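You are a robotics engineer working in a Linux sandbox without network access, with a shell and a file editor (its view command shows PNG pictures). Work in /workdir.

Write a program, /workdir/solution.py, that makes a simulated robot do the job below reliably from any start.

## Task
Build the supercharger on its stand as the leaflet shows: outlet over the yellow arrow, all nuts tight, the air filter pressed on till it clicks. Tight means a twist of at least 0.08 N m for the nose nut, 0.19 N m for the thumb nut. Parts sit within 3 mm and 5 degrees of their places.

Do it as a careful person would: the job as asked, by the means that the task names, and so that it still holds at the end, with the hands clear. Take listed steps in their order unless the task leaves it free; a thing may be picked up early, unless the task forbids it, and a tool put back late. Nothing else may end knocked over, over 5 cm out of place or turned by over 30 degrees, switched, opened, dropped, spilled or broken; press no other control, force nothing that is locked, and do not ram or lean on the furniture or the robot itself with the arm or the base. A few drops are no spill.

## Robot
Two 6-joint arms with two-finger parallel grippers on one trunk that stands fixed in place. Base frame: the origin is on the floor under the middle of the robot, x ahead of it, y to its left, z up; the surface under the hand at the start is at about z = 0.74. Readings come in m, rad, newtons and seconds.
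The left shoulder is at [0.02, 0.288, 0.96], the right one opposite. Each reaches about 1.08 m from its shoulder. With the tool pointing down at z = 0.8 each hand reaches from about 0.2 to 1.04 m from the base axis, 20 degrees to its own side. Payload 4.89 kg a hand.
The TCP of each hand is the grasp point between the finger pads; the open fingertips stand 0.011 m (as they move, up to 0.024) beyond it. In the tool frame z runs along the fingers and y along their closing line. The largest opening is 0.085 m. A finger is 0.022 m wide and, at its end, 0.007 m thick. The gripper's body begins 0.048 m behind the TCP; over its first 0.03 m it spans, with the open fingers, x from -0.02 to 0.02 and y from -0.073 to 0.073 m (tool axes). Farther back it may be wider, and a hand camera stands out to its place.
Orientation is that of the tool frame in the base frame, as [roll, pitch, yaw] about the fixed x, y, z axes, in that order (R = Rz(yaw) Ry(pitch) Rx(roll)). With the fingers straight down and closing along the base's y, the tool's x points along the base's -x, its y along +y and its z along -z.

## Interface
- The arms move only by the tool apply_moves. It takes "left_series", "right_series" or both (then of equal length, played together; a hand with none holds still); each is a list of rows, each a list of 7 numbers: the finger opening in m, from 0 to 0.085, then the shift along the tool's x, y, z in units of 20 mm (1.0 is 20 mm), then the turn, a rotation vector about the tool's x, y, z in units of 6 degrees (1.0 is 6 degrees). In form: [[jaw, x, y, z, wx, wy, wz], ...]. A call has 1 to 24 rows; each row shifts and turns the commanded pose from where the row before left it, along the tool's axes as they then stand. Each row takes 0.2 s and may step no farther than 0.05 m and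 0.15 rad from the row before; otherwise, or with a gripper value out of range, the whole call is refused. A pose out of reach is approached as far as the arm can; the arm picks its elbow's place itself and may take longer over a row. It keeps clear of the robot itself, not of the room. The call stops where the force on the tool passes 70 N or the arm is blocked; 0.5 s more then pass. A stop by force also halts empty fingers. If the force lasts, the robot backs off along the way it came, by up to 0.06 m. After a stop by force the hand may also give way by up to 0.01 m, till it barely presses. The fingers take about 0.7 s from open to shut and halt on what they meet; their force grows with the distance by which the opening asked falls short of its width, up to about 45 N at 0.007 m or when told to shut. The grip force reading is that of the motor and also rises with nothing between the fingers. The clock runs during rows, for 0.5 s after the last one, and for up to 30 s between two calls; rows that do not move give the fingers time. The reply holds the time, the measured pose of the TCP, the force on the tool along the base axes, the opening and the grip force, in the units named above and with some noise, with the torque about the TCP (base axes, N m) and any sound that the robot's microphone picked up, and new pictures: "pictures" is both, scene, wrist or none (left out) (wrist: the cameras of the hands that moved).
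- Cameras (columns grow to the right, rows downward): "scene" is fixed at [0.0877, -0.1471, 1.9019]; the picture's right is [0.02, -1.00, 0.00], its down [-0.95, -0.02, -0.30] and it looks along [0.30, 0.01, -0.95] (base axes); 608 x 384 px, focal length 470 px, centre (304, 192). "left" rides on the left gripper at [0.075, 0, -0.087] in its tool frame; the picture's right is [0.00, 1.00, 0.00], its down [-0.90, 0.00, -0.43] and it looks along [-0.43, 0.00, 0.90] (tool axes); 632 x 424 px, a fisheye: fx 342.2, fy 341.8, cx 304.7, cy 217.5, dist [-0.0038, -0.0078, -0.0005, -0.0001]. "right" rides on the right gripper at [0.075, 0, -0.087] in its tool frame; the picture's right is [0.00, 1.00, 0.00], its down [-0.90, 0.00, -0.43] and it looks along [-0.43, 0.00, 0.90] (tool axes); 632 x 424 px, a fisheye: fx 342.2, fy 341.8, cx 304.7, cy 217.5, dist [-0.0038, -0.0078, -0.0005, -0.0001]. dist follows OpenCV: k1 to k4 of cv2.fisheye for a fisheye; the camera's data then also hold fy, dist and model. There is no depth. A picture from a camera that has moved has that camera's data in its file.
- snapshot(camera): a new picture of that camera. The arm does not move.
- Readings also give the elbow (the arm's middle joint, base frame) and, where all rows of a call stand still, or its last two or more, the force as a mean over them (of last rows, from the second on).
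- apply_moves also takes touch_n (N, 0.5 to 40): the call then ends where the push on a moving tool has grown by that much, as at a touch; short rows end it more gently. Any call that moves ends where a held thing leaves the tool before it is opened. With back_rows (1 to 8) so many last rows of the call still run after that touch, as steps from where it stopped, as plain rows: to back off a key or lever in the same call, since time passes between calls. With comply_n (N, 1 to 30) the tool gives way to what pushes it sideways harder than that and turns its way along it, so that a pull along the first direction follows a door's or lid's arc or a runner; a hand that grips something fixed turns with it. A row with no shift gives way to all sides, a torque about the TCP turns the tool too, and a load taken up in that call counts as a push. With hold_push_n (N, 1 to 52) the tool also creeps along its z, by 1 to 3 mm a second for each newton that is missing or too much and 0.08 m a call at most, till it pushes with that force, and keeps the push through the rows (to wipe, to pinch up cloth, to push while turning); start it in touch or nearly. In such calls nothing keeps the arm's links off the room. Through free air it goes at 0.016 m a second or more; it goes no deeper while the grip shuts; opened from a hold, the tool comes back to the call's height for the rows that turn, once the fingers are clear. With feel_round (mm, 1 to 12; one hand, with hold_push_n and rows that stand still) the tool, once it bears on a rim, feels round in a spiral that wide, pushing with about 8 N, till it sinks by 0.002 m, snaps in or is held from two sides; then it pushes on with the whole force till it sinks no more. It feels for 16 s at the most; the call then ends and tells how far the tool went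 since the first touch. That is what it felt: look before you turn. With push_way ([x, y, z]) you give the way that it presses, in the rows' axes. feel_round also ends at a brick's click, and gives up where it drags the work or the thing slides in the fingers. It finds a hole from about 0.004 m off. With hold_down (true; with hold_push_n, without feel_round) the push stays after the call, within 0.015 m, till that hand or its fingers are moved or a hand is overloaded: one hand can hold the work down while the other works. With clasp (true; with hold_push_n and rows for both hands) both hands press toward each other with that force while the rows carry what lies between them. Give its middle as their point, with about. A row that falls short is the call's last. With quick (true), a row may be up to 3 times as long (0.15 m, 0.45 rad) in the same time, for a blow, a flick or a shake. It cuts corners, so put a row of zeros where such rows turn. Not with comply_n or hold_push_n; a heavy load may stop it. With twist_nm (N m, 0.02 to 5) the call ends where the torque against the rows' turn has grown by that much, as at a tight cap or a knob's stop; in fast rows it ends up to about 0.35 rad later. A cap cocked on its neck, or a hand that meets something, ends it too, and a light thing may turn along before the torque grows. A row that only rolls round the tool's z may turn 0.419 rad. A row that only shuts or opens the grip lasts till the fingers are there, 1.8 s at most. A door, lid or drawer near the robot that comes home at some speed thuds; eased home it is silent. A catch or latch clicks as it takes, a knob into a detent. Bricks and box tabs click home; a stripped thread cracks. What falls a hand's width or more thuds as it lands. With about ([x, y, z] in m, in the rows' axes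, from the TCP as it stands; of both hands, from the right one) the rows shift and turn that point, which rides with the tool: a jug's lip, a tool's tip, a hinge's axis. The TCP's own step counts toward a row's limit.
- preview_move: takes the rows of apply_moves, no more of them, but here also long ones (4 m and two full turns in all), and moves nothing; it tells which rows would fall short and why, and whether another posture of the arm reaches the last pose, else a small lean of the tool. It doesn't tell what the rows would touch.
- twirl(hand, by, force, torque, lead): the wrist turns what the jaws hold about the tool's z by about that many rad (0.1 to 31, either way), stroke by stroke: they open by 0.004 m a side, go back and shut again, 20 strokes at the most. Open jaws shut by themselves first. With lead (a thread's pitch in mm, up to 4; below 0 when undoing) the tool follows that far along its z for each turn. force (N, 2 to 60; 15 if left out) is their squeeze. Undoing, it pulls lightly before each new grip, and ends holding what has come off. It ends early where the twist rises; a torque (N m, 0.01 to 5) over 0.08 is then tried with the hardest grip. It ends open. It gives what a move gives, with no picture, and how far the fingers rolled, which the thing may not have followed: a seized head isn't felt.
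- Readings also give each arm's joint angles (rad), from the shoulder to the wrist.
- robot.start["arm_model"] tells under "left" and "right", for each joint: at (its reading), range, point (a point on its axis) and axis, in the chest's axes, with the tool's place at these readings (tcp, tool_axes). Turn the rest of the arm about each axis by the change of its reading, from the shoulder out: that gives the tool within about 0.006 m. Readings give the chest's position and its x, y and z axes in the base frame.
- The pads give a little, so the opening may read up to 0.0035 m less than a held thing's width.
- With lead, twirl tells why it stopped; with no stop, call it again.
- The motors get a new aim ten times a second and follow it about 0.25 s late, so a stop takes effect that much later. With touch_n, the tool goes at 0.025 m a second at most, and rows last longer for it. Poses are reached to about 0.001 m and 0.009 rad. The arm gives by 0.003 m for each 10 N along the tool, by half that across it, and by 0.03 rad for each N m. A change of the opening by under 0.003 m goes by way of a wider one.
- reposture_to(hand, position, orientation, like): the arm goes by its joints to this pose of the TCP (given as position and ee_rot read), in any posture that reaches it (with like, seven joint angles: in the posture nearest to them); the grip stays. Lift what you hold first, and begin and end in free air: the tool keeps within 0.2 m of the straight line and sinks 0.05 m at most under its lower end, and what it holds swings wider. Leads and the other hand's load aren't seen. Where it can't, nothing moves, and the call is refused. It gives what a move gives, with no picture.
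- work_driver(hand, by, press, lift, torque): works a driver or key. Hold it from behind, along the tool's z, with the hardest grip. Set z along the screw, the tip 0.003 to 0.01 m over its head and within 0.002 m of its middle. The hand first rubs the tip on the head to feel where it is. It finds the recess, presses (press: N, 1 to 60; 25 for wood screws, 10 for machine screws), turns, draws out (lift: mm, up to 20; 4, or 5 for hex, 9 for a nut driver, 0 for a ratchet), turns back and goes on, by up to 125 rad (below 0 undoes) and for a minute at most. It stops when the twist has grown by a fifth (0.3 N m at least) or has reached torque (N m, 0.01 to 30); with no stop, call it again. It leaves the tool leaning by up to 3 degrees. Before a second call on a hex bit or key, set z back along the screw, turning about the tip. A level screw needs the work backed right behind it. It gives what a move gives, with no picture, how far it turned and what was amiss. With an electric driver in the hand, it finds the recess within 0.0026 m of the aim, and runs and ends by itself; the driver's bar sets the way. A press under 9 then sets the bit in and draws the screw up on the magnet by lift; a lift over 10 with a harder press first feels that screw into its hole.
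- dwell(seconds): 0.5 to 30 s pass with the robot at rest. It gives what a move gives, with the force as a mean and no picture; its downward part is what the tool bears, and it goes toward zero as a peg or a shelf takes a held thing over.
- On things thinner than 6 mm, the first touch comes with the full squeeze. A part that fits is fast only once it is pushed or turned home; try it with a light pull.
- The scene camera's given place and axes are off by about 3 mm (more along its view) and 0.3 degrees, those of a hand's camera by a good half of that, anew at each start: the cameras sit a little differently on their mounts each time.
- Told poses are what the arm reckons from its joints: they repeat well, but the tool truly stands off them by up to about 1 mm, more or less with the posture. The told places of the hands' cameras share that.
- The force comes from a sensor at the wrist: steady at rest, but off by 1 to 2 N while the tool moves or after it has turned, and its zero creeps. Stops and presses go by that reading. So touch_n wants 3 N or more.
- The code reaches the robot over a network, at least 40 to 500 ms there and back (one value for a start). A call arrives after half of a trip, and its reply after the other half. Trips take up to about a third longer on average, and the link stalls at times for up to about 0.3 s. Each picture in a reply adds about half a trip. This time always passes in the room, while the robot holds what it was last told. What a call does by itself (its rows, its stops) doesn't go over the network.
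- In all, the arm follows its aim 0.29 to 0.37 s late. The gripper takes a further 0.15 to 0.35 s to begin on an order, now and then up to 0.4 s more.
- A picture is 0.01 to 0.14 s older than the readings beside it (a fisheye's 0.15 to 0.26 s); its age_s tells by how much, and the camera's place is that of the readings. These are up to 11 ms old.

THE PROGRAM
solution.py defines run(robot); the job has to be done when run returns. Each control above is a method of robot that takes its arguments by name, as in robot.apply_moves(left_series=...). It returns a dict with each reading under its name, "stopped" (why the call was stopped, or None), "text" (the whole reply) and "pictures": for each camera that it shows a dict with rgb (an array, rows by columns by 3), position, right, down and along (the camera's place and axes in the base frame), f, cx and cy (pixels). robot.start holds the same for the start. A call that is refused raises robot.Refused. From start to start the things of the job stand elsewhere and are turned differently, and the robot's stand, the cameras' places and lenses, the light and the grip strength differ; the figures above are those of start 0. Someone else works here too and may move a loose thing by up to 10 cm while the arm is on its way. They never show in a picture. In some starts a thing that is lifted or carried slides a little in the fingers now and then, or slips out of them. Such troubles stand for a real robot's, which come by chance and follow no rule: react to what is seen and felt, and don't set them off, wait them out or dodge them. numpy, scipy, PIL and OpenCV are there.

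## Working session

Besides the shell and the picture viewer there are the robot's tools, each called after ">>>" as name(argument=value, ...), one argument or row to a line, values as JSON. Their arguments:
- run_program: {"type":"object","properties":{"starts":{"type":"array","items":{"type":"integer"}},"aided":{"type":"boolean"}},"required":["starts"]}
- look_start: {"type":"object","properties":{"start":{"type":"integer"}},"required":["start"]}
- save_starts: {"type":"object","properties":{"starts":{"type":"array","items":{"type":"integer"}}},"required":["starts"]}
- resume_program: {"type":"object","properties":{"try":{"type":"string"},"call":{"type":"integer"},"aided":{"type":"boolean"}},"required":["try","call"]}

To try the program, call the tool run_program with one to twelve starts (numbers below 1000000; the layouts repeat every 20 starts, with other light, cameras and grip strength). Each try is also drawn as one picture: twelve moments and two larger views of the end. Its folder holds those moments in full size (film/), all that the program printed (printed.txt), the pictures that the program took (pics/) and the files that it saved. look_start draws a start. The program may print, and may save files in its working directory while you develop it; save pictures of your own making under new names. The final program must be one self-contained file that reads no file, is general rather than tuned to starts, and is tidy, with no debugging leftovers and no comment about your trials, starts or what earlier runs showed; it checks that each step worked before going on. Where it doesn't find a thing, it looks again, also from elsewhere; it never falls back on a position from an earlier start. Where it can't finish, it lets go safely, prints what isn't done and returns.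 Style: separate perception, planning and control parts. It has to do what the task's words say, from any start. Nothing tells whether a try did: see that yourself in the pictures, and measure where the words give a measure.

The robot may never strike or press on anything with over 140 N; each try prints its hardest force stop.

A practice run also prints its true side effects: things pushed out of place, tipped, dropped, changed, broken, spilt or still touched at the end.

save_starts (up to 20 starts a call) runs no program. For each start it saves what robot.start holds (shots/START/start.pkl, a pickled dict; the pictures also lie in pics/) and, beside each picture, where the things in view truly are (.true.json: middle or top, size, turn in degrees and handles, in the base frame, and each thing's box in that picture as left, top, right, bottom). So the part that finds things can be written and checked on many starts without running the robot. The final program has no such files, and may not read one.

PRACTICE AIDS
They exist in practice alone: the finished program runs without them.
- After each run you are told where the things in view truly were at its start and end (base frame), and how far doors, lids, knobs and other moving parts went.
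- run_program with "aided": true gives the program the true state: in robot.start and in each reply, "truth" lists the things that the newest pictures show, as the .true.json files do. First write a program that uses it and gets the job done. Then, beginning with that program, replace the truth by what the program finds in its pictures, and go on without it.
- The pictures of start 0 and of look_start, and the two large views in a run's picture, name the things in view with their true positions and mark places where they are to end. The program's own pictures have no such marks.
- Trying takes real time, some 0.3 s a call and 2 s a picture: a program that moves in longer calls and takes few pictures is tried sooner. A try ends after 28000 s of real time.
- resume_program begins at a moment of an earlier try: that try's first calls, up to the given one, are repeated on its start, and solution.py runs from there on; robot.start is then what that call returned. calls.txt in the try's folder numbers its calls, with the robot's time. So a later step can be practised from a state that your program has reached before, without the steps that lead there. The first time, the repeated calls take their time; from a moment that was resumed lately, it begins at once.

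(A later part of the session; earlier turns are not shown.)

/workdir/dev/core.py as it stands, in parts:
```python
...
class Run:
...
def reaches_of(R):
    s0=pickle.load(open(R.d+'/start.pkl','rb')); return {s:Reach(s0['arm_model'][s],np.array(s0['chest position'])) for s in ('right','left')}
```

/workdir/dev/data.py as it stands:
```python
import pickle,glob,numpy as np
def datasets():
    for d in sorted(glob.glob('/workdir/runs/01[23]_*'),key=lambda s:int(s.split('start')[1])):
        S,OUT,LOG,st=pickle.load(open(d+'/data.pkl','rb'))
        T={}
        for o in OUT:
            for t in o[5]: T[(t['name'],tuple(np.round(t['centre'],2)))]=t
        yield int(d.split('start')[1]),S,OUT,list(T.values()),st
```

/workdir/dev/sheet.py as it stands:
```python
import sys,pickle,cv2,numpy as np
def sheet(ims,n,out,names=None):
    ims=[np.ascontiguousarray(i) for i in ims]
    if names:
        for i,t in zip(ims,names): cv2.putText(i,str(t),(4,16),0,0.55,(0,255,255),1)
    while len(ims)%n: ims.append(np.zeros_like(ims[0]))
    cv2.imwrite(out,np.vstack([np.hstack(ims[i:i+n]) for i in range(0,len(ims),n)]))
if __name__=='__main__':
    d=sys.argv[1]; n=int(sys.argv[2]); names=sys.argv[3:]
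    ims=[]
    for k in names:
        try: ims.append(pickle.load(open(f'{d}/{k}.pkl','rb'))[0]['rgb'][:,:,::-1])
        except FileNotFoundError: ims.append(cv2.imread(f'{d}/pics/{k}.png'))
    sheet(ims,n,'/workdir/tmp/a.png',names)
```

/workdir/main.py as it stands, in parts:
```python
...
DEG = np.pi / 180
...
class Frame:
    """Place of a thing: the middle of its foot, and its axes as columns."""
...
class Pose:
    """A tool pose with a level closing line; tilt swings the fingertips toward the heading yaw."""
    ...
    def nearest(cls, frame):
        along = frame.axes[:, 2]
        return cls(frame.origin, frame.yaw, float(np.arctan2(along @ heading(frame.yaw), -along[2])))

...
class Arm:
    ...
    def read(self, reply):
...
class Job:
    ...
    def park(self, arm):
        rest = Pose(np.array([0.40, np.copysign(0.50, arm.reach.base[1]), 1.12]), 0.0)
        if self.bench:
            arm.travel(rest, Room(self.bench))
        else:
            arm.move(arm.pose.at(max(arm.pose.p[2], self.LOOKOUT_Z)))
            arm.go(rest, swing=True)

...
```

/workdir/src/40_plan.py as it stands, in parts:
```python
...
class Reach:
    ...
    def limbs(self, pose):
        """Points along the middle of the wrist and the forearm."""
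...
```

```bash
cd /workdir; for s in 1 4 7 10 13 16; do echo "--- $s"; grep '^##\|PRINT\|  plan\|  slid\|seen_grip rotor\|== done 1\|check rotor' runs/039_start$s/trace.txt | uniq | cut -c1-150; done
```

```text
--- 1
   plan spacer right yaw 60 tilt 0 > yaw 30 tilt 0
   plan rotor left yaw -15 tilt 0 > yaw -30 tilt 0
   check rotor True 0.41 moved 1.2 [ 0.3 -0.4  0. ]
   plan rotor left yaw -15 tilt 0 > yaw -30 tilt 0
   check rotor True 0.46 moved 1.2 [ 0.2 -0.5  0. ]
   seen_grip rotor at [ -0.4   0.1 129.6] d [ 0.1 -0.  -0.7] rot -0.1 sup 0.91 true-seen [0.6 0.7 0.7] tilt 0
## DROP rotor row 3 at [-0.4  0.8 85.3] call 87
## looked rotor missing 0 ['[-69.1 -79.2  21.1] z-0 m0.37'] call 121
   PRINT rotor: it fell off
   plan rotor right yaw 78 tilt 39 > yaw -72 tilt -51
   check rotor True 0.38 moved 0.2 [ 0.8  0.2 -0.1]
   plan rotor right yaw 78 tilt 39 > yaw -72 tilt -51
   check rotor False 0.37 moved 0.0 [ 1.   0.1 -0.9]
   PRINT rotor: it is no longer where it was
   plan rotor right yaw -102 tilt -39 > yaw 78 tilt 51
   check rotor True 0.49 moved 0.7 [ 0.4 -0.4  0.4]
   plan rotor right yaw -102 tilt -39 > yaw 78 tilt 51
   check rotor True 0.45 moved 0.7 [ 0.4 -0.4 -0.9]
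   seen_grip rotor at [33.8 -0.2 46.9] d [ 0.4 -0.  -0.7] rot -0.1 sup 0.83 true-seen [ 0.6 -0.2  0.4] tilt 90
   seen_grip rotor at [33.8 -0.2 47.1] d [-0.  -0.   0.2] rot 0.3 sup 0.50 true-seen [ 1.5  1.3 -1.1] tilt 1
## looked rotor missing 0 ['[ 138.  -339.3   11.6] z-0 m0.52'] call 180
   plan rotor right yaw 86 tilt 39 > yaw 86 tilt -51
   check rotor True 0.55 moved 1.0 [0.1 0.5 0. ]
   plan rotor right yaw 86 tilt 39 > yaw 86 tilt -51
   check rotor True 0.31 moved 0.9 [0.7 0.2 0.5]
   seen_grip rotor at [-35.4  -0.   46.7] d [-0.2  0.  -0.7] rot -0.1 sup 0.61 true-seen [0.9 0.3 0.7] tilt 90
   seen_grip rotor at [-35.   -0.1  46.5] d [ 0.4 -0.1 -0.2] rot 0.3 sup 0.62 true-seen [-0.9  0.9  1.5] tilt 0
   plan rotor right yaw -4 tilt 0 > yaw 15 tilt 0
   check rotor True 0.35 moved 0.3 [ 0.5 -0.1  0. ]
   plan rotor right yaw -4 tilt 0 > yaw 15 tilt 0
   check rotor True 0.39 moved 0.1 [ 0.4 -0.   0. ]
   seen_grip rotor at [  0.4   0.1 128.7] d [ 0.2  0.1 -0.8] rot -0.1 sup 0.88 true-seen [0.3 0.3 0.8] tilt 0
   seen_grip rotor at [  0.5   0.  128.2] d [ 0.1 -0.1 -0.5] rot -0.2 sup 0.88 true-seen [0.2 0.3 1.6] tilt 0
   slid rotor short 4.7 end 0.0
   seen_grip rotor at [ 10.    0.2 134.9] d [9.6 0.  6.2] rot 3.6 sup 0.68 true-seen [-2.3 -0.3 -8.3] tilt 6
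   PRINT rotor: it would not go on
   plan rotor right yaw 77 tilt -16 > yaw -73 tilt -16
   check rotor True 0.63 moved 1.7 [ 0.7  0.8 -0.4]
   plan rotor right yaw 77 tilt -16 > yaw -73 tilt -16
   check rotor True 0.59 moved 1.3 [0.5 0.5 0.2]
   seen_grip rotor at [115.1   0.   58.7] d [ 0.  -0.   0.3] rot 0.1 sup 0.67 true-seen [ 0.6  0.7 -0. ] tilt 90
   seen_grip rotor at [114.7  -0.1  59.4] d [-0.3 -0.1  0.7] rot 0.0 sup 0.41 true-seen [-3.1 -4.4  9.5] tilt 78
   plan rotor right yaw -70 tilt -39 > yaw 80 tilt 50
   check rotor True 0.62 moved 1.7 [ 0.7 -0.3 -4.2]
   plan rotor right yaw -70 tilt -39 > yaw 80 tilt 50
   check rotor True 0.57 moved 1.3 [ 0.2  0.3 -1.1]
   seen_grip rotor at [33.1 -0.3 48.9] d [ 0.  -0.  -0.2] rot -0.2 sup 0.81 true-seen [ 1.  -0.4  0. ] tilt 90
   seen_grip rotor at [33.1 -0.4 49.1] d [ 0.  -0.1  0.2] rot 0.2 sup 0.50 true-seen [ 2.1  1.3 -1. ] tilt 1
   plan rotor right yaw 35 tilt 0 > yaw 45 tilt 0
   check rotor True 0.50 moved 0.6 [ 0.1 -0.4  0. ]
   plan rotor right yaw 35 tilt 0 > yaw 45 tilt 0
   check rotor True 0.55 moved 0.3 [ 0.2 -0.   0. ]
   seen_grip rotor at [ -0.3   0.1 128.8] d [ 0.1  0.1 -0.9] rot -0.1 sup 0.86 true-seen [0.3 0.1 0.9] tilt 0
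   seen_grip rotor at [ -0.2  -0.1 128.3] d [ 0.1 -0.2 -0.4] rot -0.2 sup 0.82 true-seen [0.1 0.2 1.7] tilt 0
   slid rotor short 2.3 end 0.0
== done 1 call 337 t581 real 610 rotor truth-seat [-0.   0.7 -0. ] tilt 0
--- 4
   plan rotor left yaw -15 tilt 0 > yaw -30 tilt 0
   check rotor True 0.42 moved 0.6 [ 0.7  0.7 -0. ]
   plan rotor left yaw -15 tilt 0 > yaw -30 tilt 0
   check rotor True 0.44 moved 0.5 [ 0.5  0.5 -0. ]
   seen_grip rotor at [  0.9  -0.5 129.1] d [ 0.1 -0.  -0.9] rot -0.2 sup 0.87 true-seen [0.3 0.  0.9] tilt 0
## DROP rotor row 2 at [-0.3  0.8 84.9] call 52
## looked rotor missing 1 [] call 87
   PRINT rotor: it fell off
## looked rotor missing 0 ['[-83.7 -71.5  20.4] z-0 m0.27'] call 100
   plan rotor right yaw -114 tilt -51 > yaw -54 tilt 45
   check rotor True 0.31 moved 1.3 [-3.2  0.6  7.2]
   plan rotor right yaw -114 tilt -51 > yaw -54 tilt 45
   check rotor True 0.26 moved 1.8 [-2.   1.7 -0.1]
   seen_grip rotor at [30.3  0.4 50.1] d [ 1.1  0.  -1.1] rot -0.0 sup 0.91 true-seen [-1.2 -1.   0.7] tilt 97
   seen_grip rotor at [29.8  0.5 49.6] d [-0.4  0.1 -0.5] rot 0.1 sup 0.51 true-seen [-0.2 -0.9  3.5] tilt 4
## looked rotor missing 0 ['[ 163.8 -246.5   11.9] z-0 m0.68'] call 139
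   plan rotor right yaw 115 tilt 39 > yaw -65 tilt -52
   check rotor True 0.65 moved 0.7 [ 0.   1.4 -0. ]
   plan rotor right yaw 115 tilt 39 > yaw -65 tilt -52
   check rotor True 0.35 moved 0.7 [-0.1  1.4 -0.6]
   seen_grip rotor at [-34.    0.4  48.3] d [0.3 0.1 0.5] rot 0.1 sup 0.45 true-seen [ 0.1  1.4 -1.5] tilt 90
   seen_grip rotor at [-34.6   0.3  48.9] d [-0.7 -0.   0.6] rot -0.3 sup 0.45 true-seen [-0.5 -0.5 -2.5] tilt 1
   plan rotor right yaw 10 tilt 0 > yaw 30 tilt 0
   check rotor True 0.59 moved 1.0 [ 0.2  0.  -0. ]
   plan rotor right yaw 10 tilt 0 > yaw 30 tilt 0
   check rotor True 0.61 moved 0.9 [ 0.3 -0.1 -0. ]
   seen_grip rotor at [ -0.3   0.8 128.8] d [ 0.2  0.1 -0.8] rot -0.0 sup 0.90 true-seen [0.7 0.  0.8] tilt 0
   seen_grip rotor at [ -0.2   0.9 128.4] d [ 0.1  0.1 -0.4] rot -0.1 sup 0.78 true-seen [ 0.1 -0.1  1.2] tilt 0
   slid rotor short 4.1 end 0.0
   seen_grip rotor at [  9.5   1.  125.5] d [ 9.8  0.2 -3.2] rot 4.2 sup 0.67 true-seen [-3.1  0.1  0.7] tilt 4
   PRINT rotor: it would not go on
   plan rotor right yaw -20 tilt 0 > yaw -0 tilt 0
   check rotor True 0.51 moved 5.7 [ 0.4  0.1 -0. ]
   plan rotor right yaw -20 tilt 0 > yaw -0 tilt 0
   check rotor True 0.55 moved 5.6 [ 0.3 -0.  -0. ]
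   seen_grip rotor at [  0.4   0.2 128.9] d [ 0.1  0.  -1.1] rot -0.1 sup 0.87 true-seen [ 0.6 -0.5  1.1] tilt 0
   seen_grip rotor at [  0.4   0.4 128.8] d [ 0.   0.3 -0. ] rot -0.1 sup 0.84 true-seen [ 0.3 -0.3  0.6] tilt 0
   slid rotor short -1.0 end 0.0
== done 1 call 236 t419 real 469 rotor truth-seat [-0.9 -0.3  0. ] tilt 0
--- 7
   plan rotor left yaw -15 tilt 0 > yaw -30 tilt 0
   check rotor True 0.40 moved 1.2 [ 0.3 -0.6  0. ]
   plan rotor left yaw -15 tilt 0 > yaw -30 tilt 0
   check rotor True 0.43 moved 1.1 [ 0.3 -0.7  0. ]
   seen_grip rotor at [ -0.6  -0.6 129.6] d [-0.  -0.  -0.2] rot -0.2 sup 0.94 true-seen [0.1 0.7 0.2] tilt 0
## DROP rotor row 1 at [26.1 39.4 85.1] call 53
## looked rotor missing 0 ['[ -4.6 -16.3  34.8] z-0 m0.43'] call 95
   PRINT rotor: it fell off
   PRINT rotor: it offers no hold
## looked rotor missing 0 ['[ -5.1 -15.5  33.8] z-0 m0.52'] call 135
   PRINT rotor: it offers no hold
## looked rotor missing 0 ['[ -3. -15.  31.] z-0 m0.39'] call 163
   PRINT rotor: it offers no hold
## looked rotor missing 0 ['[ -5.1 -15.2  34. ] z-0 m0.49'] call 197
   PRINT rotor: it offers no hold
## looked rotor missing 0 ['[ -4.6 -15.9  34.1] z-0 m0.45'] call 232
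   PRINT rotor: it offers no hold
## looked rotor missing 0 ['[ -3.8 -15.5  34. ] z-0 m0.43'] call 270
   PRINT rotor: it offers no hold
## looked rotor missing 0 ['[ -4.7 -15.9  33.6] z-0 m0.51'] call 305
   PRINT rotor: it offers no hold
## looked rotor missing 0 ['[ -5.  -15.   33.5] z-0 m0.53'] call 344
   PRINT rotor: it offers no hold
## looked rotor missing 0 ['[ 14.3 -94.4  19.4] z0 m0.16'] call 372
   plan rotor right yaw 166 tilt 0 > yaw 16 tilt 1
   check rotor False 0.16 moved 0.0 [ 19.4 -79.1 -13.6]
   PRINT rotor: it is no longer where it was
   PRINT Stopped: the rotor could not be fitted. Not done: rotor, stator, cooling jacket, spacer, spacer, spacer, spacer, back plate, bearing, seal ri
--- 10
   plan spacer left yaw 60 tilt 0 > yaw -30 tilt 0
   plan spacer left yaw 60 tilt 0 > yaw -0 tilt 0
   plan rotor left yaw -0 tilt 0 > yaw -15 tilt 0
   check rotor True 0.41 moved 0.6 [ 0.3 -0.1 -0. ]
   plan rotor left yaw -0 tilt 0 > yaw -15 tilt 0
   check rotor True 0.44 moved 0.7 [ 0.2 -0.  -0. ]
   seen_grip rotor at [ -0.6   0.1 128.9] d [-0.1 -0.  -0.8] rot -0.3 sup 0.92 true-seen [ 0.6 -0.2  0.8] tilt 0
## DROP rotor row 0 at [47.7 79.5 85. ] call 106
   PRINT rotor: it slipped in the fingers
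## looked rotor missing 1 [] call 134
   PRINT rotor: it is not to be seen
## looked rotor missing 1 [] call 162
   PRINT rotor: it is not to be seen
## looked rotor missing 1 [] call 190
   PRINT rotor: it is not to be seen
## looked rotor missing 1 [] call 223
   PRINT rotor: it is not to be seen
## looked rotor missing 1 [] call 251
   PRINT rotor: it is not to be seen
## looked rotor missing 0 ['[20.6 51.8 16.7] z-0 m0.16'] call 279
   PRINT rotor: it offers no hold
## looked rotor missing 1 [] call 307
   PRINT rotor: it is not to be seen
## looked rotor missing 0 ['[19.1 51.6 21.1] z0 m0.20'] call 335
   plan rotor left yaw -132 tilt 16 > yaw 18 tilt 16
   check rotor True 0.18 moved 1.3 [-13.8   7.   -3.7]
   plan rotor left yaw -132 tilt 16 > yaw 18 tilt 16
   check rotor True 0.18 moved 1.3 [-13.8   7.   -3.7]
   seen_grip rotor at [41.8 -0.1 19.5] d [-0.1 -0.1 -0.1] rot 0.0 sup 0.52 true-seen [-0.7  1.5 -3.6] tilt 81
   PRINT rotor: it slipped in the fingers
## looked rotor missing 0 ['[31.3 43.9 24.1] z0 m0.17'] call 361
   plan rotor left yaw 52 tilt -15 > yaw 52 tilt -12
   check rotor True 0.24 moved 2.6 [ 8.4 -6.5 -4. ]
   plan rotor left yaw 52 tilt -15 > yaw 52 tilt -12
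   check rotor True 0.24 moved 4.0 [ 6.9 -5.1 -4.8]
   seen_grip rotor at [-46.7   0.3   6.6] d [ 0.3  0.2 -0.5] rot 0.5 sup 0.53 true-seen [ 0.4  0.1 -3.6] tilt 80
   seen_grip rotor at [-47.    0.1   7.2] d [-0.3 -0.2  0.6] rot 0.0 sup 0.51 true-seen [ 0.7  0.4 -4.8] tilt 81
   PRINT Stopped: the rotor could not be fitted. Not done: rotor, stator, cooling jacket, spacer, spacer, spacer, spacer, back plate, bearing, seal ri
--- 13
   plan rotor left yaw -0 tilt 0 > yaw -30 tilt 0
   check rotor True 0.45 moved 0.6 [-0.3  0.1 -0. ]
   plan rotor left yaw -0 tilt 0 > yaw -30 tilt 0
   check rotor True 0.45 moved 0.5 [-0.4 -0.2 -0. ]
   seen_grip rotor at [ -0.7   0.3 129. ] d [ 0.2  0.  -0.9] rot -0.1 sup 0.90 true-seen [-0.4  0.4  0.9] tilt 0
## DROP rotor row 0 at [48.7 79.2 85.2] call 53
   PRINT rotor: it slipped in the fingers
## looked rotor missing 0 ['[  0.9 150.1  12.4] z-0 m0.58'] call 67
   plan rotor left yaw -8 tilt 0 > yaw -68 tilt -2
   check rotor True 0.58 moved 1.9 [ 1.6 -0.3 -4.2]
   plan rotor left yaw -8 tilt 0 > yaw -68 tilt -2
   check rotor True 0.59 moved 1.5 [ 1.3 -0.1 -2.2]
   seen_grip rotor at [-47.    0.7  11.2] d [ 0.7  0.1 -1.1] rot 0.1 sup 0.75 true-seen [ 1.1  0.4 -1. ] tilt 92
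   seen_grip rotor at [-47.    0.7  11.1] d [ 0.1 -0.  -0.1] rot 0.0 sup 0.76 true-seen [ 0.9 -0.1 -0.8] tilt 89
   plan rotor left yaw 112 tilt -39 > yaw -38 tilt 51
   check rotor True 0.65 moved 0.3 [-0.3 -0.1 -1.4]
   plan rotor left yaw 112 tilt -39 > yaw -38 tilt 51
   check rotor True 0.69 moved 0.3 [-0.6  0.2 -1.9]
   seen_grip rotor at [33.9  0.2 46.5] d [ 0.6  0.1 -1.5] rot -0.1 sup 0.84 true-seen [ 0.9 -0.3  0.6] tilt 90
   seen_grip rotor at [33.9  0.2 46.5] d [0.  0.  0.1] rot 0.0 sup 0.49 true-seen [1.2 0.4 1.1] tilt 1
## looked rotor missing 0 ['[-74.8 257.8  13.2] z-0 m0.67'] call 131
   plan rotor right yaw -47 tilt 39 > yaw 133 tilt -51
   check rotor True 0.68 moved 0.3 [-0.1  0.4 -3. ]
   plan rotor right yaw -47 tilt 39 > yaw 133 tilt -51
   PRINT rotor: the right hand did not get through
   plan rotor right yaw 134 tilt -39 > yaw -46 tilt 51
   check rotor True 0.62 moved 0.6 [ 0.1  1.1 -1.5]
   plan rotor right yaw 134 tilt -39 > yaw -46 tilt 51
   PRINT rotor: the right hand did not get through
   plan rotor right yaw 134 tilt -39 > yaw -16 tilt 50
   check rotor True 0.65 moved 1.6 [-0.3  1.1 -1.9]
   plan rotor right yaw 134 tilt -39 > yaw -16 tilt 50
   PRINT rotor: the right hand did not get through
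   plan rotor right yaw -46 tilt 39 > yaw 14 tilt -50
   check rotor True 0.68 moved 0.4 [-0.4  0.5 -1. ]
   plan rotor right yaw -46 tilt 39 > yaw 14 tilt -50
   PRINT rotor: the right hand did not get through
   plan rotor right yaw -46 tilt 39 > yaw -16 tilt -51
   check rotor True 0.69 moved 0.6 [-0.1  0.4 -0.5]
   plan rotor right yaw -46 tilt 39 > yaw -16 tilt -51
   PRINT rotor: the right hand did not get through
   plan rotor right yaw 134 tilt -39 > yaw -46 tilt 51
   check rotor True 0.64 moved 1.1 [-0.6  0.7 -2.1]
   plan rotor right yaw 134 tilt -39 > yaw -46 tilt 51
   PRINT rotor: the right hand did not get through
   plan rotor right yaw -46 tilt 39 > yaw 44 tilt -50
   check rotor True 0.68 moved 0.5 [-0.1  0.5 -0.7]
   plan rotor right yaw -46 tilt 39 > yaw 44 tilt -50
   PRINT rotor: the right hand did not get through
   PRINT Stopped: the rotor could not be fitted. Not done: rotor, stator, cooling jacket, spacer, spacer, spacer, spacer, back plate, bearing, seal ri
--- 16
   plan rotor left yaw -15 tilt 0 > yaw -45 tilt 0
   check rotor True 0.45 moved 0.9 [ 0.4  0.6 -0. ]
   plan rotor left yaw -15 tilt 0 > yaw -45 tilt 0
   check rotor True 0.39 moved 0.3 [ 0.3 -0.  -0. ]
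   seen_grip rotor at [  0.5  -0.3 128.8] d [ 0.1 -0.  -0.5] rot -0.1 sup 0.89 true-seen [ 0.2 -0.   0.5] tilt 0
## DROP rotor row 1 at [25.9 40.4 85.2] call 55
## looked rotor missing 1 [] call 89
   PRINT rotor: it fell off
## looked rotor missing 1 [] call 117
   PRINT rotor: it is not to be seen
## looked rotor missing 0 ['[38.6 45.8 22.9] z0 m0.22'] call 129
   plan rotor right yaw 74 tilt -30 > yaw 44 tilt -27
   check rotor True 0.31 moved 1.1 [ 6.9 -2.6 -1.1]
   plan rotor right yaw 74 tilt -30 > yaw 44 tilt -27
   check rotor True 0.30 moved 0.8 [ 6.9 -1.3 -4.7]
   seen_grip rotor at [-42.4   0.7  -5.1] d [ 1.3 -0.1 -2. ] rot 0.2 sup 0.62 true-seen [ 1.9  0.4 -0.1] tilt 82
   seen_grip rotor at [-42.5   0.6  -5.1] d [-0.  -0.1  0. ] rot 0.2 sup 0.82 true-seen [2.3 0.1 0.1] tilt 88
   plan rotor left yaw 44 tilt 39 > yaw -16 tilt -51
   check rotor True 0.68 moved 0.7 [0.2 0.  0.1]
   plan rotor left yaw 44 tilt 39 > yaw -16 tilt -51
   check rotor True 0.43 moved 0.8 [ 0.1 -0.1  0.1]
   seen_grip rotor at [-35.3  -0.4  46.7] d [-0.5  0.1 -0.7] rot -0.2 sup 0.59 true-seen [0.7 0.2 0.3] tilt 90
   seen_grip rotor at [-35.   -0.6  46.7] d [ 0.3 -0.2 -0.1] rot 0.5 sup 0.63 true-seen [0.5 0.7 0.8] tilt 0
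## looked rotor missing 0 ['[-13.6 375.4  13.6] z0 m0.54'] call 203
   plan rotor left yaw 71 tilt 0 > yaw -19 tilt -1
   check rotor True 0.62 moved 0.7 [ 0.2  0.5 -0.2]
   plan rotor left yaw 71 tilt 0 > yaw -19 tilt -1
   check rotor True 0.60 moved 0.6 [ 0.5  0.5 -1. ]
   seen_grip rotor at [46.5  0.2 13.4] d [ 0.2  0.2 -1. ] rot -0.3 sup 0.75 true-seen [1.  0.2 0.5] tilt 89
   seen_grip rotor at [46.5  0.2 13.6] d [0.1 0.1 0.1] rot -0.1 sup 0.71 true-seen [ 1.7 -0.4 -0.5] tilt 90
   plan rotor left yaw -18 tilt -39 > yaw -18 tilt 51
   check rotor True 0.72 moved 0.7 [ 0.   0.7 -1.2]
   plan rotor left yaw -18 tilt -39 > yaw -18 tilt 51
   check rotor True 0.70 moved 0.6 [ 0.3  0.3 -1.9]
   seen_grip rotor at [35.3  0.  47.7] d [ 0.7 -0.  -1.6] rot -0.1 sup 0.89 true-seen [0.4 0.5 0.3] tilt 90
   seen_grip rotor at [35.2  0.1 47.7] d [-0.   0.1  0. ] rot -0.0 sup 0.39 true-seen [1.5 0.1 0. ] tilt 0
## looked rotor missing 0 ['[ 22.9 227.2  13.3] z0 m0.75'] call 270
   plan rotor left yaw -49 tilt -39 > yaw -18 tilt 51
   check rotor True 0.70 moved 0.6 [ 0.3 -0.8 -0.3]
   plan rotor left yaw -49 tilt -39 > yaw -18 tilt 51
   check rotor True 0.75 moved 0.6 [ 0.3 -0.8 -0.4]
   seen_grip rotor at [34.6 -0.2 47.7] d [ 0.3  0.  -0.6] rot -0.1 sup 0.91 true-seen [ 0.3 -0.2  0.8] tilt 89
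   seen_grip rotor at [34.7 -0.2 47.8] d [ 0.  -0.   0.1] rot 0.1 sup 0.42 true-seen [ 0.7 -0.2  0.5] tilt 0
   plan rotor left yaw -18 tilt 0 > yaw -15 tilt 0
   check rotor True 0.43 moved 0.8 [ 0.6  0.2 -0. ]
   plan rotor left yaw -18 tilt 0 > yaw -15 tilt 0
   check rotor True 0.47 moved 0.3 [ 0.   0.3 -0. ]
   seen_grip rotor at [ -0.3  -0.5 128.9] d [ 0.   0.  -0.4] rot -0.2 sup 0.89 true-seen [-0.2 -0.1  0.4] tilt 0
   PRINT rotor: it slipped in the fingers
## looked rotor missing 0 ['[ 46.7 240.4  13.7] z0 m0.75'] call 330
   plan rotor left yaw -23 tilt -39 > yaw -23 tilt 50
   check rotor True 0.80 moved 0.4 [ 0.   0.2 -0.4]
   plan rotor left yaw -23 tilt -39 > yaw -23 tilt 50
   check rotor True 0.76 moved 0.6 [ 0.3  0.1 -1.5]
   seen_grip rotor at [34.4  0.  47. ] d [ 0.7 -0.  -1.5] rot -0.1 sup 0.83 true-seen [ 0.1 -0.2  0.5] tilt 89
   seen_grip rotor at [34.4 -0.2 47.1] d [-0.  -0.2  0.1] rot 0.1 sup 0.48 true-seen [0.9 0.3 0.2] tilt 0
## looked rotor missing 0 ['[-119.3  267.4   12.4] z-0 m0.60'] call 367
   plan rotor left yaw 14 tilt 0 > yaw -16 tilt -0
   check rotor True 0.67 moved 1.5 [ 1.9  0.8 -1.5]
   plan rotor left yaw 14 tilt 0 > yaw -16 tilt -0
   check rotor True 0.64 moved 1.0 [ 1.5  0.6 -2.4]
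   seen_grip rotor at [-39.8   0.   21.6] d [ 0.6 -0.2 -1.1] rot 0.2 sup 0.75 true-seen [ 1.6 -0.  -1.1] tilt 90
   seen_grip rotor at [-39.6  -0.1  21.5] d [ 0.2 -0.1 -0.1] rot 0.3 sup 0.81 true-seen [ 1.1  0.1 -0.4] tilt 89
   PRINT Stopped: the rotor could not be fitted. Not done: rotor, stator, cooling jacket, spacer, spacer, spacer, spacer, back plate, bearing, seal ri
```

```bash
cd /workdir && for f in runs/0[123]*/trace.txt; do awk -v F=$f '/plan rotor/{on=1} on&&/feel_round/{n++} on&&/   slid rotor/{printf "%s n=%d %s %s", F,n,$3,$4; n=0; s=1} on&&s&&/seating rotor/&&!p{printf " seat %s %s",$3,$4;p=1} /== done 1 /{if(on){print " |",$(NF-5),$(NF-4),$(NF-3),$(NF-2),$(NF-1),$NF};exit}' $f; done 2>/dev/null | sed 's/runs\///; s/\/trace.txt//g' | grep -v '^ |' | tail -70 | cut -c1-150; sed -n '/^23[6-9] /p;/^24[0-4] /p' runs/039_start1/trace.txt | cut -c1-210; echo;  sed -n '/^19[0-9] /p' runs/039_start4/trace.txt | cut -c1-210
```

```text
020_start2 n=1 short -0.8 seat 0.85 +0.2 | 0.6 -1.3 0. ] tilt 0
021_start19 n=1 short 2.2 seat 0.85 -0.5 | [-0.8 0.7 -0. ] tilt 0
022_start0 n=1 short 5.0 seat 0.91 -0.6 | 0.3 -0. -0. ] tilt 0
022_start10 n=1 short -0.5 seat 0.82 -0.1 | [-0.5 0.2 0. ] tilt 0
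022_start11 n=0 short 7.3 seat 0.65 +0.3 | 1.6 -1.8 7. ] tilt 1
022_start12 n=0 short 8.7 seat 0.90 -0.5 | [0.9 1.3 0. ] tilt 0
022_start14 n=0 short 7.3 seat 0.71 +2.6 | [-0.2 1.8 7. ] tilt 1
022_start15 n=1 short -0.9 seat 0.80 -1.0 | [-0.2 -0.1 0. ] tilt 0
022_start16 n=0 short 7.7 seat 0.46 -0.1runs/022_start18 n=1 short -0.4 seat 0.88 +1.3 | [-0.2 -0.1 -0. ] tilt 0
022_start3 n=1 short -0.9 seat 0.89 +0.2 | [-0.2 -0. 0. ] tilt 0
022_start6 n=0 short 7.4 seat 0.63 +1.5 | 2.9 -2.5 7. ] tilt 4
022_start7 n=1 short -1.2 seat 0.89 +0.1 | [-0.1 0.8 -0. ] tilt 0
023_start11 n=2 short 3.4 seat 0.79 -0.1 | [0.6 0.3 0. ] tilt 0
023_start3 n=1 short -0.9 seat 0.84 +0.5 | [-0.2 -0. 0. ] tilt 0
024_start11 n=2 short -1.3 seat 0.82 +0.5 | [0.7 0.2 0. ] tilt 0
025_start1 n=1 short -0.6 seat 0.83 +0.3 | [-0.2 0.7 -0. ] tilt 0
025_start13 n=1 short -1.3 seat 0.86 +0.3 | [0.3 0.3 0. ] tilt 0
025_start35 n=1 short -0.9 seat 0.85 -0.7 | [-0.6 0.4 0. ] tilt 0
025_start36 n=2 short -2.6 seat 0.80 +0.6 | [0. 0.5 0. ] tilt 0
025_start9 n=1 short -1.7 seat 0.81 +0.0 | [-1. 1.2 -0. ] tilt 0
026_start1 n=0 short -0.5runs/026_start1 n=1 short -0.6runs/026_start1 n=0 short -1.1runs/026_start1 n=2 short 4.9 seat 0.39 +0.6runs/026_start5 n=0 s
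028_start17 n=1 short -0.5 seat 0.85 -1.2 | [-0.1 0.5 0. ] tilt 0
028_start19 n=0 short -0.1 seat 0.88 -0.6 | [-0.7 0.5 -0. ] tilt 0
028_start3 n=1 short -1.1 seat 0.85 +0.5 | [-0.3 0.1 0. ] tilt 0
028_start4 n=1 short -0.8 seat 0.84 +0.4 | [-0.9 -0.3 -0. ] tilt 0
028_start5 n=1 short 4.5 seat 0.87 -0.4 | [0.8 1.3 0. ] tilt 0
028_start8 n=1 short -1.7 seat 0.81 +0.1 | [-0.5 0.2 0. ] tilt 0
028_start9 n=1 short -1.2 seat 0.80 -1.0 | [-1.1 1.2 -0. ] tilt 0
032_start42 n=1 short -1.2 seat 0.79 +1.3 | 0.2 -0.4 0. ] tilt 0
032_start46 n=2 short -1.2 seat 0.78 -0.5 | [-0.3 0.1 -0. ] tilt 0
032_start47 n=1 short -0.4 seat 0.78 +0.0 | 0.3 -0.3 -0. ] tilt 0
032_start51 n=2 short -1.9 seat 0.89 +0.3 | [-0.1 -0.3 0. ] tilt 0
032_start53 n=1 short 0.4 seat 0.81 -0.6 | [-0. -0.1 0. ] tilt 0
032_start55 n=1 short -0.0 seat 0.84 -1.4 | [-0.6 0.4 0. ] tilt 0
032_start56 n=2 short -1.2 seat 0.82 +0.8 | [-0.2 0.2 -0. ] tilt 0
032_start58 n=1 short -0.4 seat 0.84 +0.1 | [-0.1 -0.3 -0. ] tilt 0
033_start40 n=1 short -0.7 seat 0.82 +0.1 | [-0.4 -0.9 0. ] tilt 0
033_start41 n=1 short -1.1 seat 0.82 -0.1 | [-1.1 -1.5 -0. ] tilt 0
033_start43 n=1 short -0.7 seat 0.78 +0.7 | 0.4 -0.4 0. ] tilt 0
033_start44 n=1 short 0.7 seat 0.88 +1.6 | [-0.2 0.9 0. ] tilt 0
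033_start45 n=1 short -0.7 seat 0.83 -0.6 | 0.4 0.6 -0. ] tilt 0
033_start48 n=1 short -1.7 seat 0.81 -0.5 | [-0.4 0.6 0. ] tilt 0
033_start50 n=1 short -0.2 seat 0.84 +0.1 | [-0.2 0.2 -0. ] tilt 0
033_start52 n=1 short -0.2 seat 0.85 +0.3 | 0. -0.4 0. ] tilt 0
033_start54 n=1 short 5.0 seat 0.84 +0.1 | [-0.2 0.2 0. ] tilt 0
033_start57 n=1 short -0.3 seat 0.82 +0.5 | 0.1 -0.5 0. ] tilt 0
035_start83 n=1 short -1.0 seat 0.78 +0.8runs/035_start89 n=1 short -0.5 seat 0.89 +0.3runs/035_start95 n=1 short -0.9 seat 0.90 -0.1runs/035_start99 
038_start10 n=1 short -0.2 seat 0.88 +0.1 | [-0.4 0.1 0. ] tilt 0
038_start13 n=2 short 5.1 seat 0.50 -0.1 | [-2.6 -1.9 8. ] tilt 3
038_start16 n=2 short 6.7 seat 0.50 +0.2 | [8. 2.4 7. ] tilt 8
038_start4 n=2 short 18.9runs/038_start4 n=2 short 15.7 seat 0.32 +3.0runs/038_start7 n=2 short 19.2runs/038_start7 n=2 short -0.8 seat 0.70 +0.2 | [-
039_start1 n=2 short 4.7runs/039_start1 n=2 short 2.3 seat 0.78 -0.0 | [-0. 0.7 -0. ] tilt 0
039_start4 n=2 short 4.1runs/039_start4 n=1 short -1.0 seat 0.86 +0.8 | [-0.9 -0.3 0. ] tilt 0
236 t388 feel_round<slide_on<so r n2 p[695.2 -51.9 877.8] F[0.6 3.4 3.9] T[360  20 -50] o9.9 the right tool went since the first touch=[0.0048, -0.002, -0.0008]
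237 t389 move<feel<slide_on r n5 p[695.4 -52.  877.8] F[0.  2.8 1. ] T[330  40 -10] o9.9 stopped=stopped in row 4 (right hand): the force on the tool changed by as much as was asked; the commanded pose now lies
238 t406 feel_round<slide_on<so r n2 p[700.  -48.7 876.2] F[-1.1  1.6  4.8] T[300 260 -50] o9.9 the right tool went since the first touch=[0.0046, 0.0033, -0.0013]
239 t409 move<feel<put_back r n11 p[700.1 -49.5 927.7] F[-0.1  0.1 -2.3] T[-30 -50  20] o9.9
240 t409 look<check_grip<put_back
241 t411 move<travel<travel2 r n1 p[699.6 -48.8 958.1] F[ 0.1  0.  -2.2] T[ 10 -10  30] o9.9
242 t414 move<travel<travel2 r n7 p[ 842.9 -300.2  961.1] F[-1.2 -0.4 -1.6] T[  60 -180   30] o9.9
243 t416 move<go<travel r n1 p[ 843.5 -301.8  926.3] F[-1.2 -0.6 -1.7] T[ 110 -190   30] o9.9
244 t420 move<feel<put_back r n14 p[ 842.4 -302.3  874.4] F[ 0.  -0.7 -1.5] T[110  20  10] o9.9

190 t312 move<feel<slide_on r n1 p[590.2 -50.3 879.5] F[-0.2 -0.1  3.8] T[-40 120 -10] o10.0
191 t313 move<feel<slide_on r n5 p[591.1 -50.  879.4] F[0.5 0.5 0.3] T[-30 -40  10] o10.0 stopped=stopped in row 4 (right hand): the force on the tool changed by as much as was asked; the commanded pose now lie
192 t330 feel_round<slide_on<so r n2 p[594.8 -51.8 878.1] F[-0.2  3.4  5.3] T[300  70 -10] o10.0 the right tool went since the first touch=[0.0047, -0.0014, -0.0014]
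193 t332 move<feel<slide_on r n5 p[594.5 -51.7 878. ] F[-0.8  2.   1. ] T[370 100 -30] o10.0 stopped=stopped in row 4 (right hand): the force on the tool changed by as much as was asked; the commanded pose now 
194 t349 feel_round<slide_on<so r n2 p[598.  -48.5 875.6] F[-4.4  3.4  4.8] T[310 400  10] o10.0 the right tool went since the first touch=[0.004, 0.0035, -0.0025]
195 t352 move<feel<put_back r n11 p[599.1 -48.9 927.4] F[ 1.  -0.1 -2.4] T[ 20 110 -10] o10.0
196 t352 look<check_grip<put_back
197 t354 move<travel<travel2 r n1 p[598.6 -49.2 948.3] F[ 0.5 -0.6 -2.3] T[80 40 10] o10.0
198 t356 move<travel<travel2 r n5 p[ 720.5 -222.1  952.8] F[ 0.3  0.3 -1.7] T[-80  10  10] o9.5
199 t357 move<go<travel r n1 p[ 720.5 -221.9  917.5] F[ 0.5 -0.2 -1.3] T[30 60 20] o9.5
```

```bash
cd /workdir && for r in 022_start0 023_start11 028_start5 033_start54 021_start19 032_start46 032_start51 032_start56 025_start36; do echo $r; awk '/plan rotor/{on=1} on&&/feel_round/{print} on&&/   slid rotor/{print;exit}' runs/$r/trace.txt | sed 's/T\[[^]]*\]//; s/the commanded.*//' | cut -c1-260; done
cat > tmp/n2.py <<'EOF'
exec(open('dev/core.py').read())
import re
out=[]
for d in sorted(glob.glob('runs/03[23589]_*')):
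    try: R=Run(d.split('/')[-1])
    except Exception as e: continue
    rs=reaches_of(R); park={s:r.limbs(Pose(np.array([.4,np.copysign(.5,r.base[1]),1.12]),0.)) for s,r in rs.items()}
    for n,name,tags,k,r in R.log:
        if name!='apply_moves' or 'park' in tags: continue
        side='left' if 'left_series' in k else 'right'; o='right' if side=='left' else 'left'
        if abs(r[o+'_position'][2]-1.12)>.01: continue
        f=Frame(np.array(r[side+'_position']),Rotation.from_euler('xyz',r[side+'_ee_rot']).as_matrix()); p=Pose.nearest(f); L=rs[side].limbs(p)
        out.append((cKDTree(park[o]).query(L)[0].min(),(L[:,1]*np.sign(rs[side].base[1])).min(),'other arm' in r['text'],R.name,n,side,p.p*1e3,round(p.tilt/DEG),tags[2:4]))
out.sort(key=lambda x:x[0]); seen=set()
for o in out:
    key=(o[3],o[2],round(o[0]*50))
    if key in seen: continue
    seen.add(key)
    if len(seen)<25 or o[2]: print('%.3f %.3f'%o[:2],*o[2:])
EOF
python3 tmp/n2.py
```

```text
022_start0
57 t124 feel_round<slide_on<so l n2 p[ 538.3 -105.1  876.7] F[2.8 4.5 6.4]  o9.9 the left tool went since the first touch=[-0.002, -0.0046, -0.0016]
   slid rotor short 5.0 end 0.0
023_start11
153 t305 feel_round<slide_on<so l n2 p[ 494.6 -102.2  878.1] F[-1.9  0.5  4.5]  o9.9 the left tool went since the first touch=[0.0053, -0.0019, -0.0012]
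155 t324 feel_round<slide_on<so l n2 p[ 499.9 -104.6  875.5] F[-4.6 -2.3  5.6]  o9.9 the left tool went since the first touch=[0.0055, -0.0021, -0.0026]
   slid rotor short 3.4 end 0.0
028_start5
81 t151 feel_round<slide_on<so l n2 p[594.5  47.9 876.4] F[-2.   1.   4.5]  o10.0 the left tool went since the first touch=[0.005, -0.0015, -0.0026]
   slid rotor short 4.5 end 0.0
033_start54
82 t146 feel_round<slide_on<so l n2 p[595.6  48.  877.5] F[-2.3  1.3  5.2]  o9.9 the left tool went since the first touch=[0.005, -0.0016, -0.0021]
   slid rotor short 5.0 end 0.0
021_start19
61 t139 feel_round<slide_on<so l n2 p[844.6  -1.2 874.3] F[-5.6  2.3  5.5]  o9.9 the left tool went since the first touch=[0.0054, -0.0012, -0.0006]
   slid rotor short 2.2 end 0.0
032_start46
56 t117 feel_round<slide_on<so l n2 p[445.3 -50.1 877.3] F[-1.1 -2.8  5.5]  o10.0 the left tool went since the first touch=[0.0049, 0.0004, -0.0017]
58 t131 feel_round<slide_on<so l n2 p[446.3 -51.2 870.5] F[-1.3 -0.1 -1.5]  o10.0 stopped=stopped in row 2 (left hand): it sank and bears again, or is held from two sides; 
   slid rotor short -1.2 end 0.0
032_start51
116 t214 feel_round<slide_on<so l n2 p[ 487.9 -105.   877.9] F[5.1 2.2 5.3]  o9.9 the left tool went since the first touch=[-0.0021, -0.0051, -0.0013]
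118 t231 feel_round<slide_on<so l n2 p[487.  -99.4 869.7] F[ 0.4  0.2 -1.5]  o9.9 stopped=stopped in row 2 (left hand): it sank and bears again, or is held from two sides; 
   slid rotor short -1.9 end 0.0
032_start56
59 t123 feel_round<slide_on<so l n2 p[ 487.3 -104.1  877.6] F[4.6 2.3 5.3]  o10.0 the left tool went since the first touch=[-0.0026, -0.0042, -0.0015]
61 t140 feel_round<slide_on<so l n2 p[ 486.7 -107.2  870.5] F[ 0.7  0.  -0.4]  o10.0 stopped=stopped in row 2 (left hand): it sank and bears again, or is held from two sides; 
   slid rotor short -1.2 end 0.0
025_start36
60 t130 feel_round<slide_on<so l n2 p[ 495.2 -101.8  877. ] F[-1.7  0.1  6.8]  o10.1 the left tool went since the first touch=[0.0051, -0.002, -0.0017]
62 t149 feel_round<slide_on<so l n2 p[ 494.7 -100.   868.8] F[-0.2 -2.4  5.6]  o10.1 the left tool went since the first touch=[-0.0004, 0.002, -0.0081]
   slid rotor short -2.6 end 0.0
0.186 -0.300 False 039_start13 154 right [ 439.9  298.9 1118.7] 0 ['travel2', 'look_at']
0.190 -0.297 False 039_start13 230 right [ 442.9  297.1 1119.1] 0 ['travel2', 'look_at']
0.211 -0.286 False 039_start13 135 right [ 464.7  285.5 1119.5] 0 ['travel2', 'look_at']
0.224 -0.382 True 039_start13 181 right [454.4 317.7 932.2] -22 ['recover', 'do_step']
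0.230 -0.381 True 039_start13 253 right [461.9 310.  930.4] 24 ['travel2', 'pick']
0.230 -0.381 False 039_start13 256 right [461.8 310.  930.2] 24 ['recover', 'do_step']
0.235 -0.224 False 038_start16 108 left [ 387.1 -223.2 1059.9] 0 ['travel', 'travel2']
0.236 -0.224 False 039_start16 111 left [ 387.5 -223.4 1059.1] 0 ['travel', 'travel2']
0.250 -0.200 False 033_start54 391 right [ 378.7  199.9 1089.6] 0 ['travel2', 'look_at']
0.252 -0.198 False 033_start45 203 right [ 378.3  198.1 1089.6] 0 ['travel2', 'look_at']
0.255 -0.228 False 035_start89 270 right [ 444.3  228.4 1060.8] 0 ['look_at', 'look_round']
0.256 -0.223 False 035_start83 399 left [ 437.8 -222.3 1060.8] 0 ['travel', 'look_at']
0.262 -0.317 False 039_start13 155 right [454.8 317.2 930.6] 0 ['travel', 'travel2']
0.262 -0.204 False 033_start52 206 right [ 426.7  204.1 1088.9] 0 ['travel2', 'look_at']
0.262 -0.205 False 033_start50 484 right [ 427.8  204.4 1090.5] 0 ['travel2', 'look_at']
0.269 -0.380 False 038_start7 114 left [ 454.3 -304.9  929.9] 45 ['travel2', 'pick']
0.282 -0.297 False 039_start13 193 right [474.2 296.9 930.9] 0 ['travel', 'travel2']
0.282 -0.210 False 033_start57 636 right [ 478.6  209.2 1088.5] 0 ['travel2', 'look_at']
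0.285 -0.200 False 033_start54 392 right [378.5 199.8 980.3] 0 ['travel', 'travel2']
0.286 -0.198 False 033_start45 204 right [377.9 198.3 980.5] 0 ['travel', 'travel2']
0.292 -0.240 False 038_start7 110 left [ 538.1 -239.8 1119.4] 0 ['travel2', 'look_at']
0.295 -0.205 False 033_start50 485 right [427.8 204.9 981.3] 0 ['travel', 'travel2']
0.297 -0.204 False 033_start52 207 right [426.8 203.8 979.6] 0 ['travel', 'travel2']
0.298 -0.157 False 033_start44 337 left [ 386.8 -157.3 1059.6] 0 ['travel2', 'look_at']
0.364 -0.380 True 038_start7 116 left [ 454.1 -304.9  832. ] 45 ['travel', 'travel2']
```

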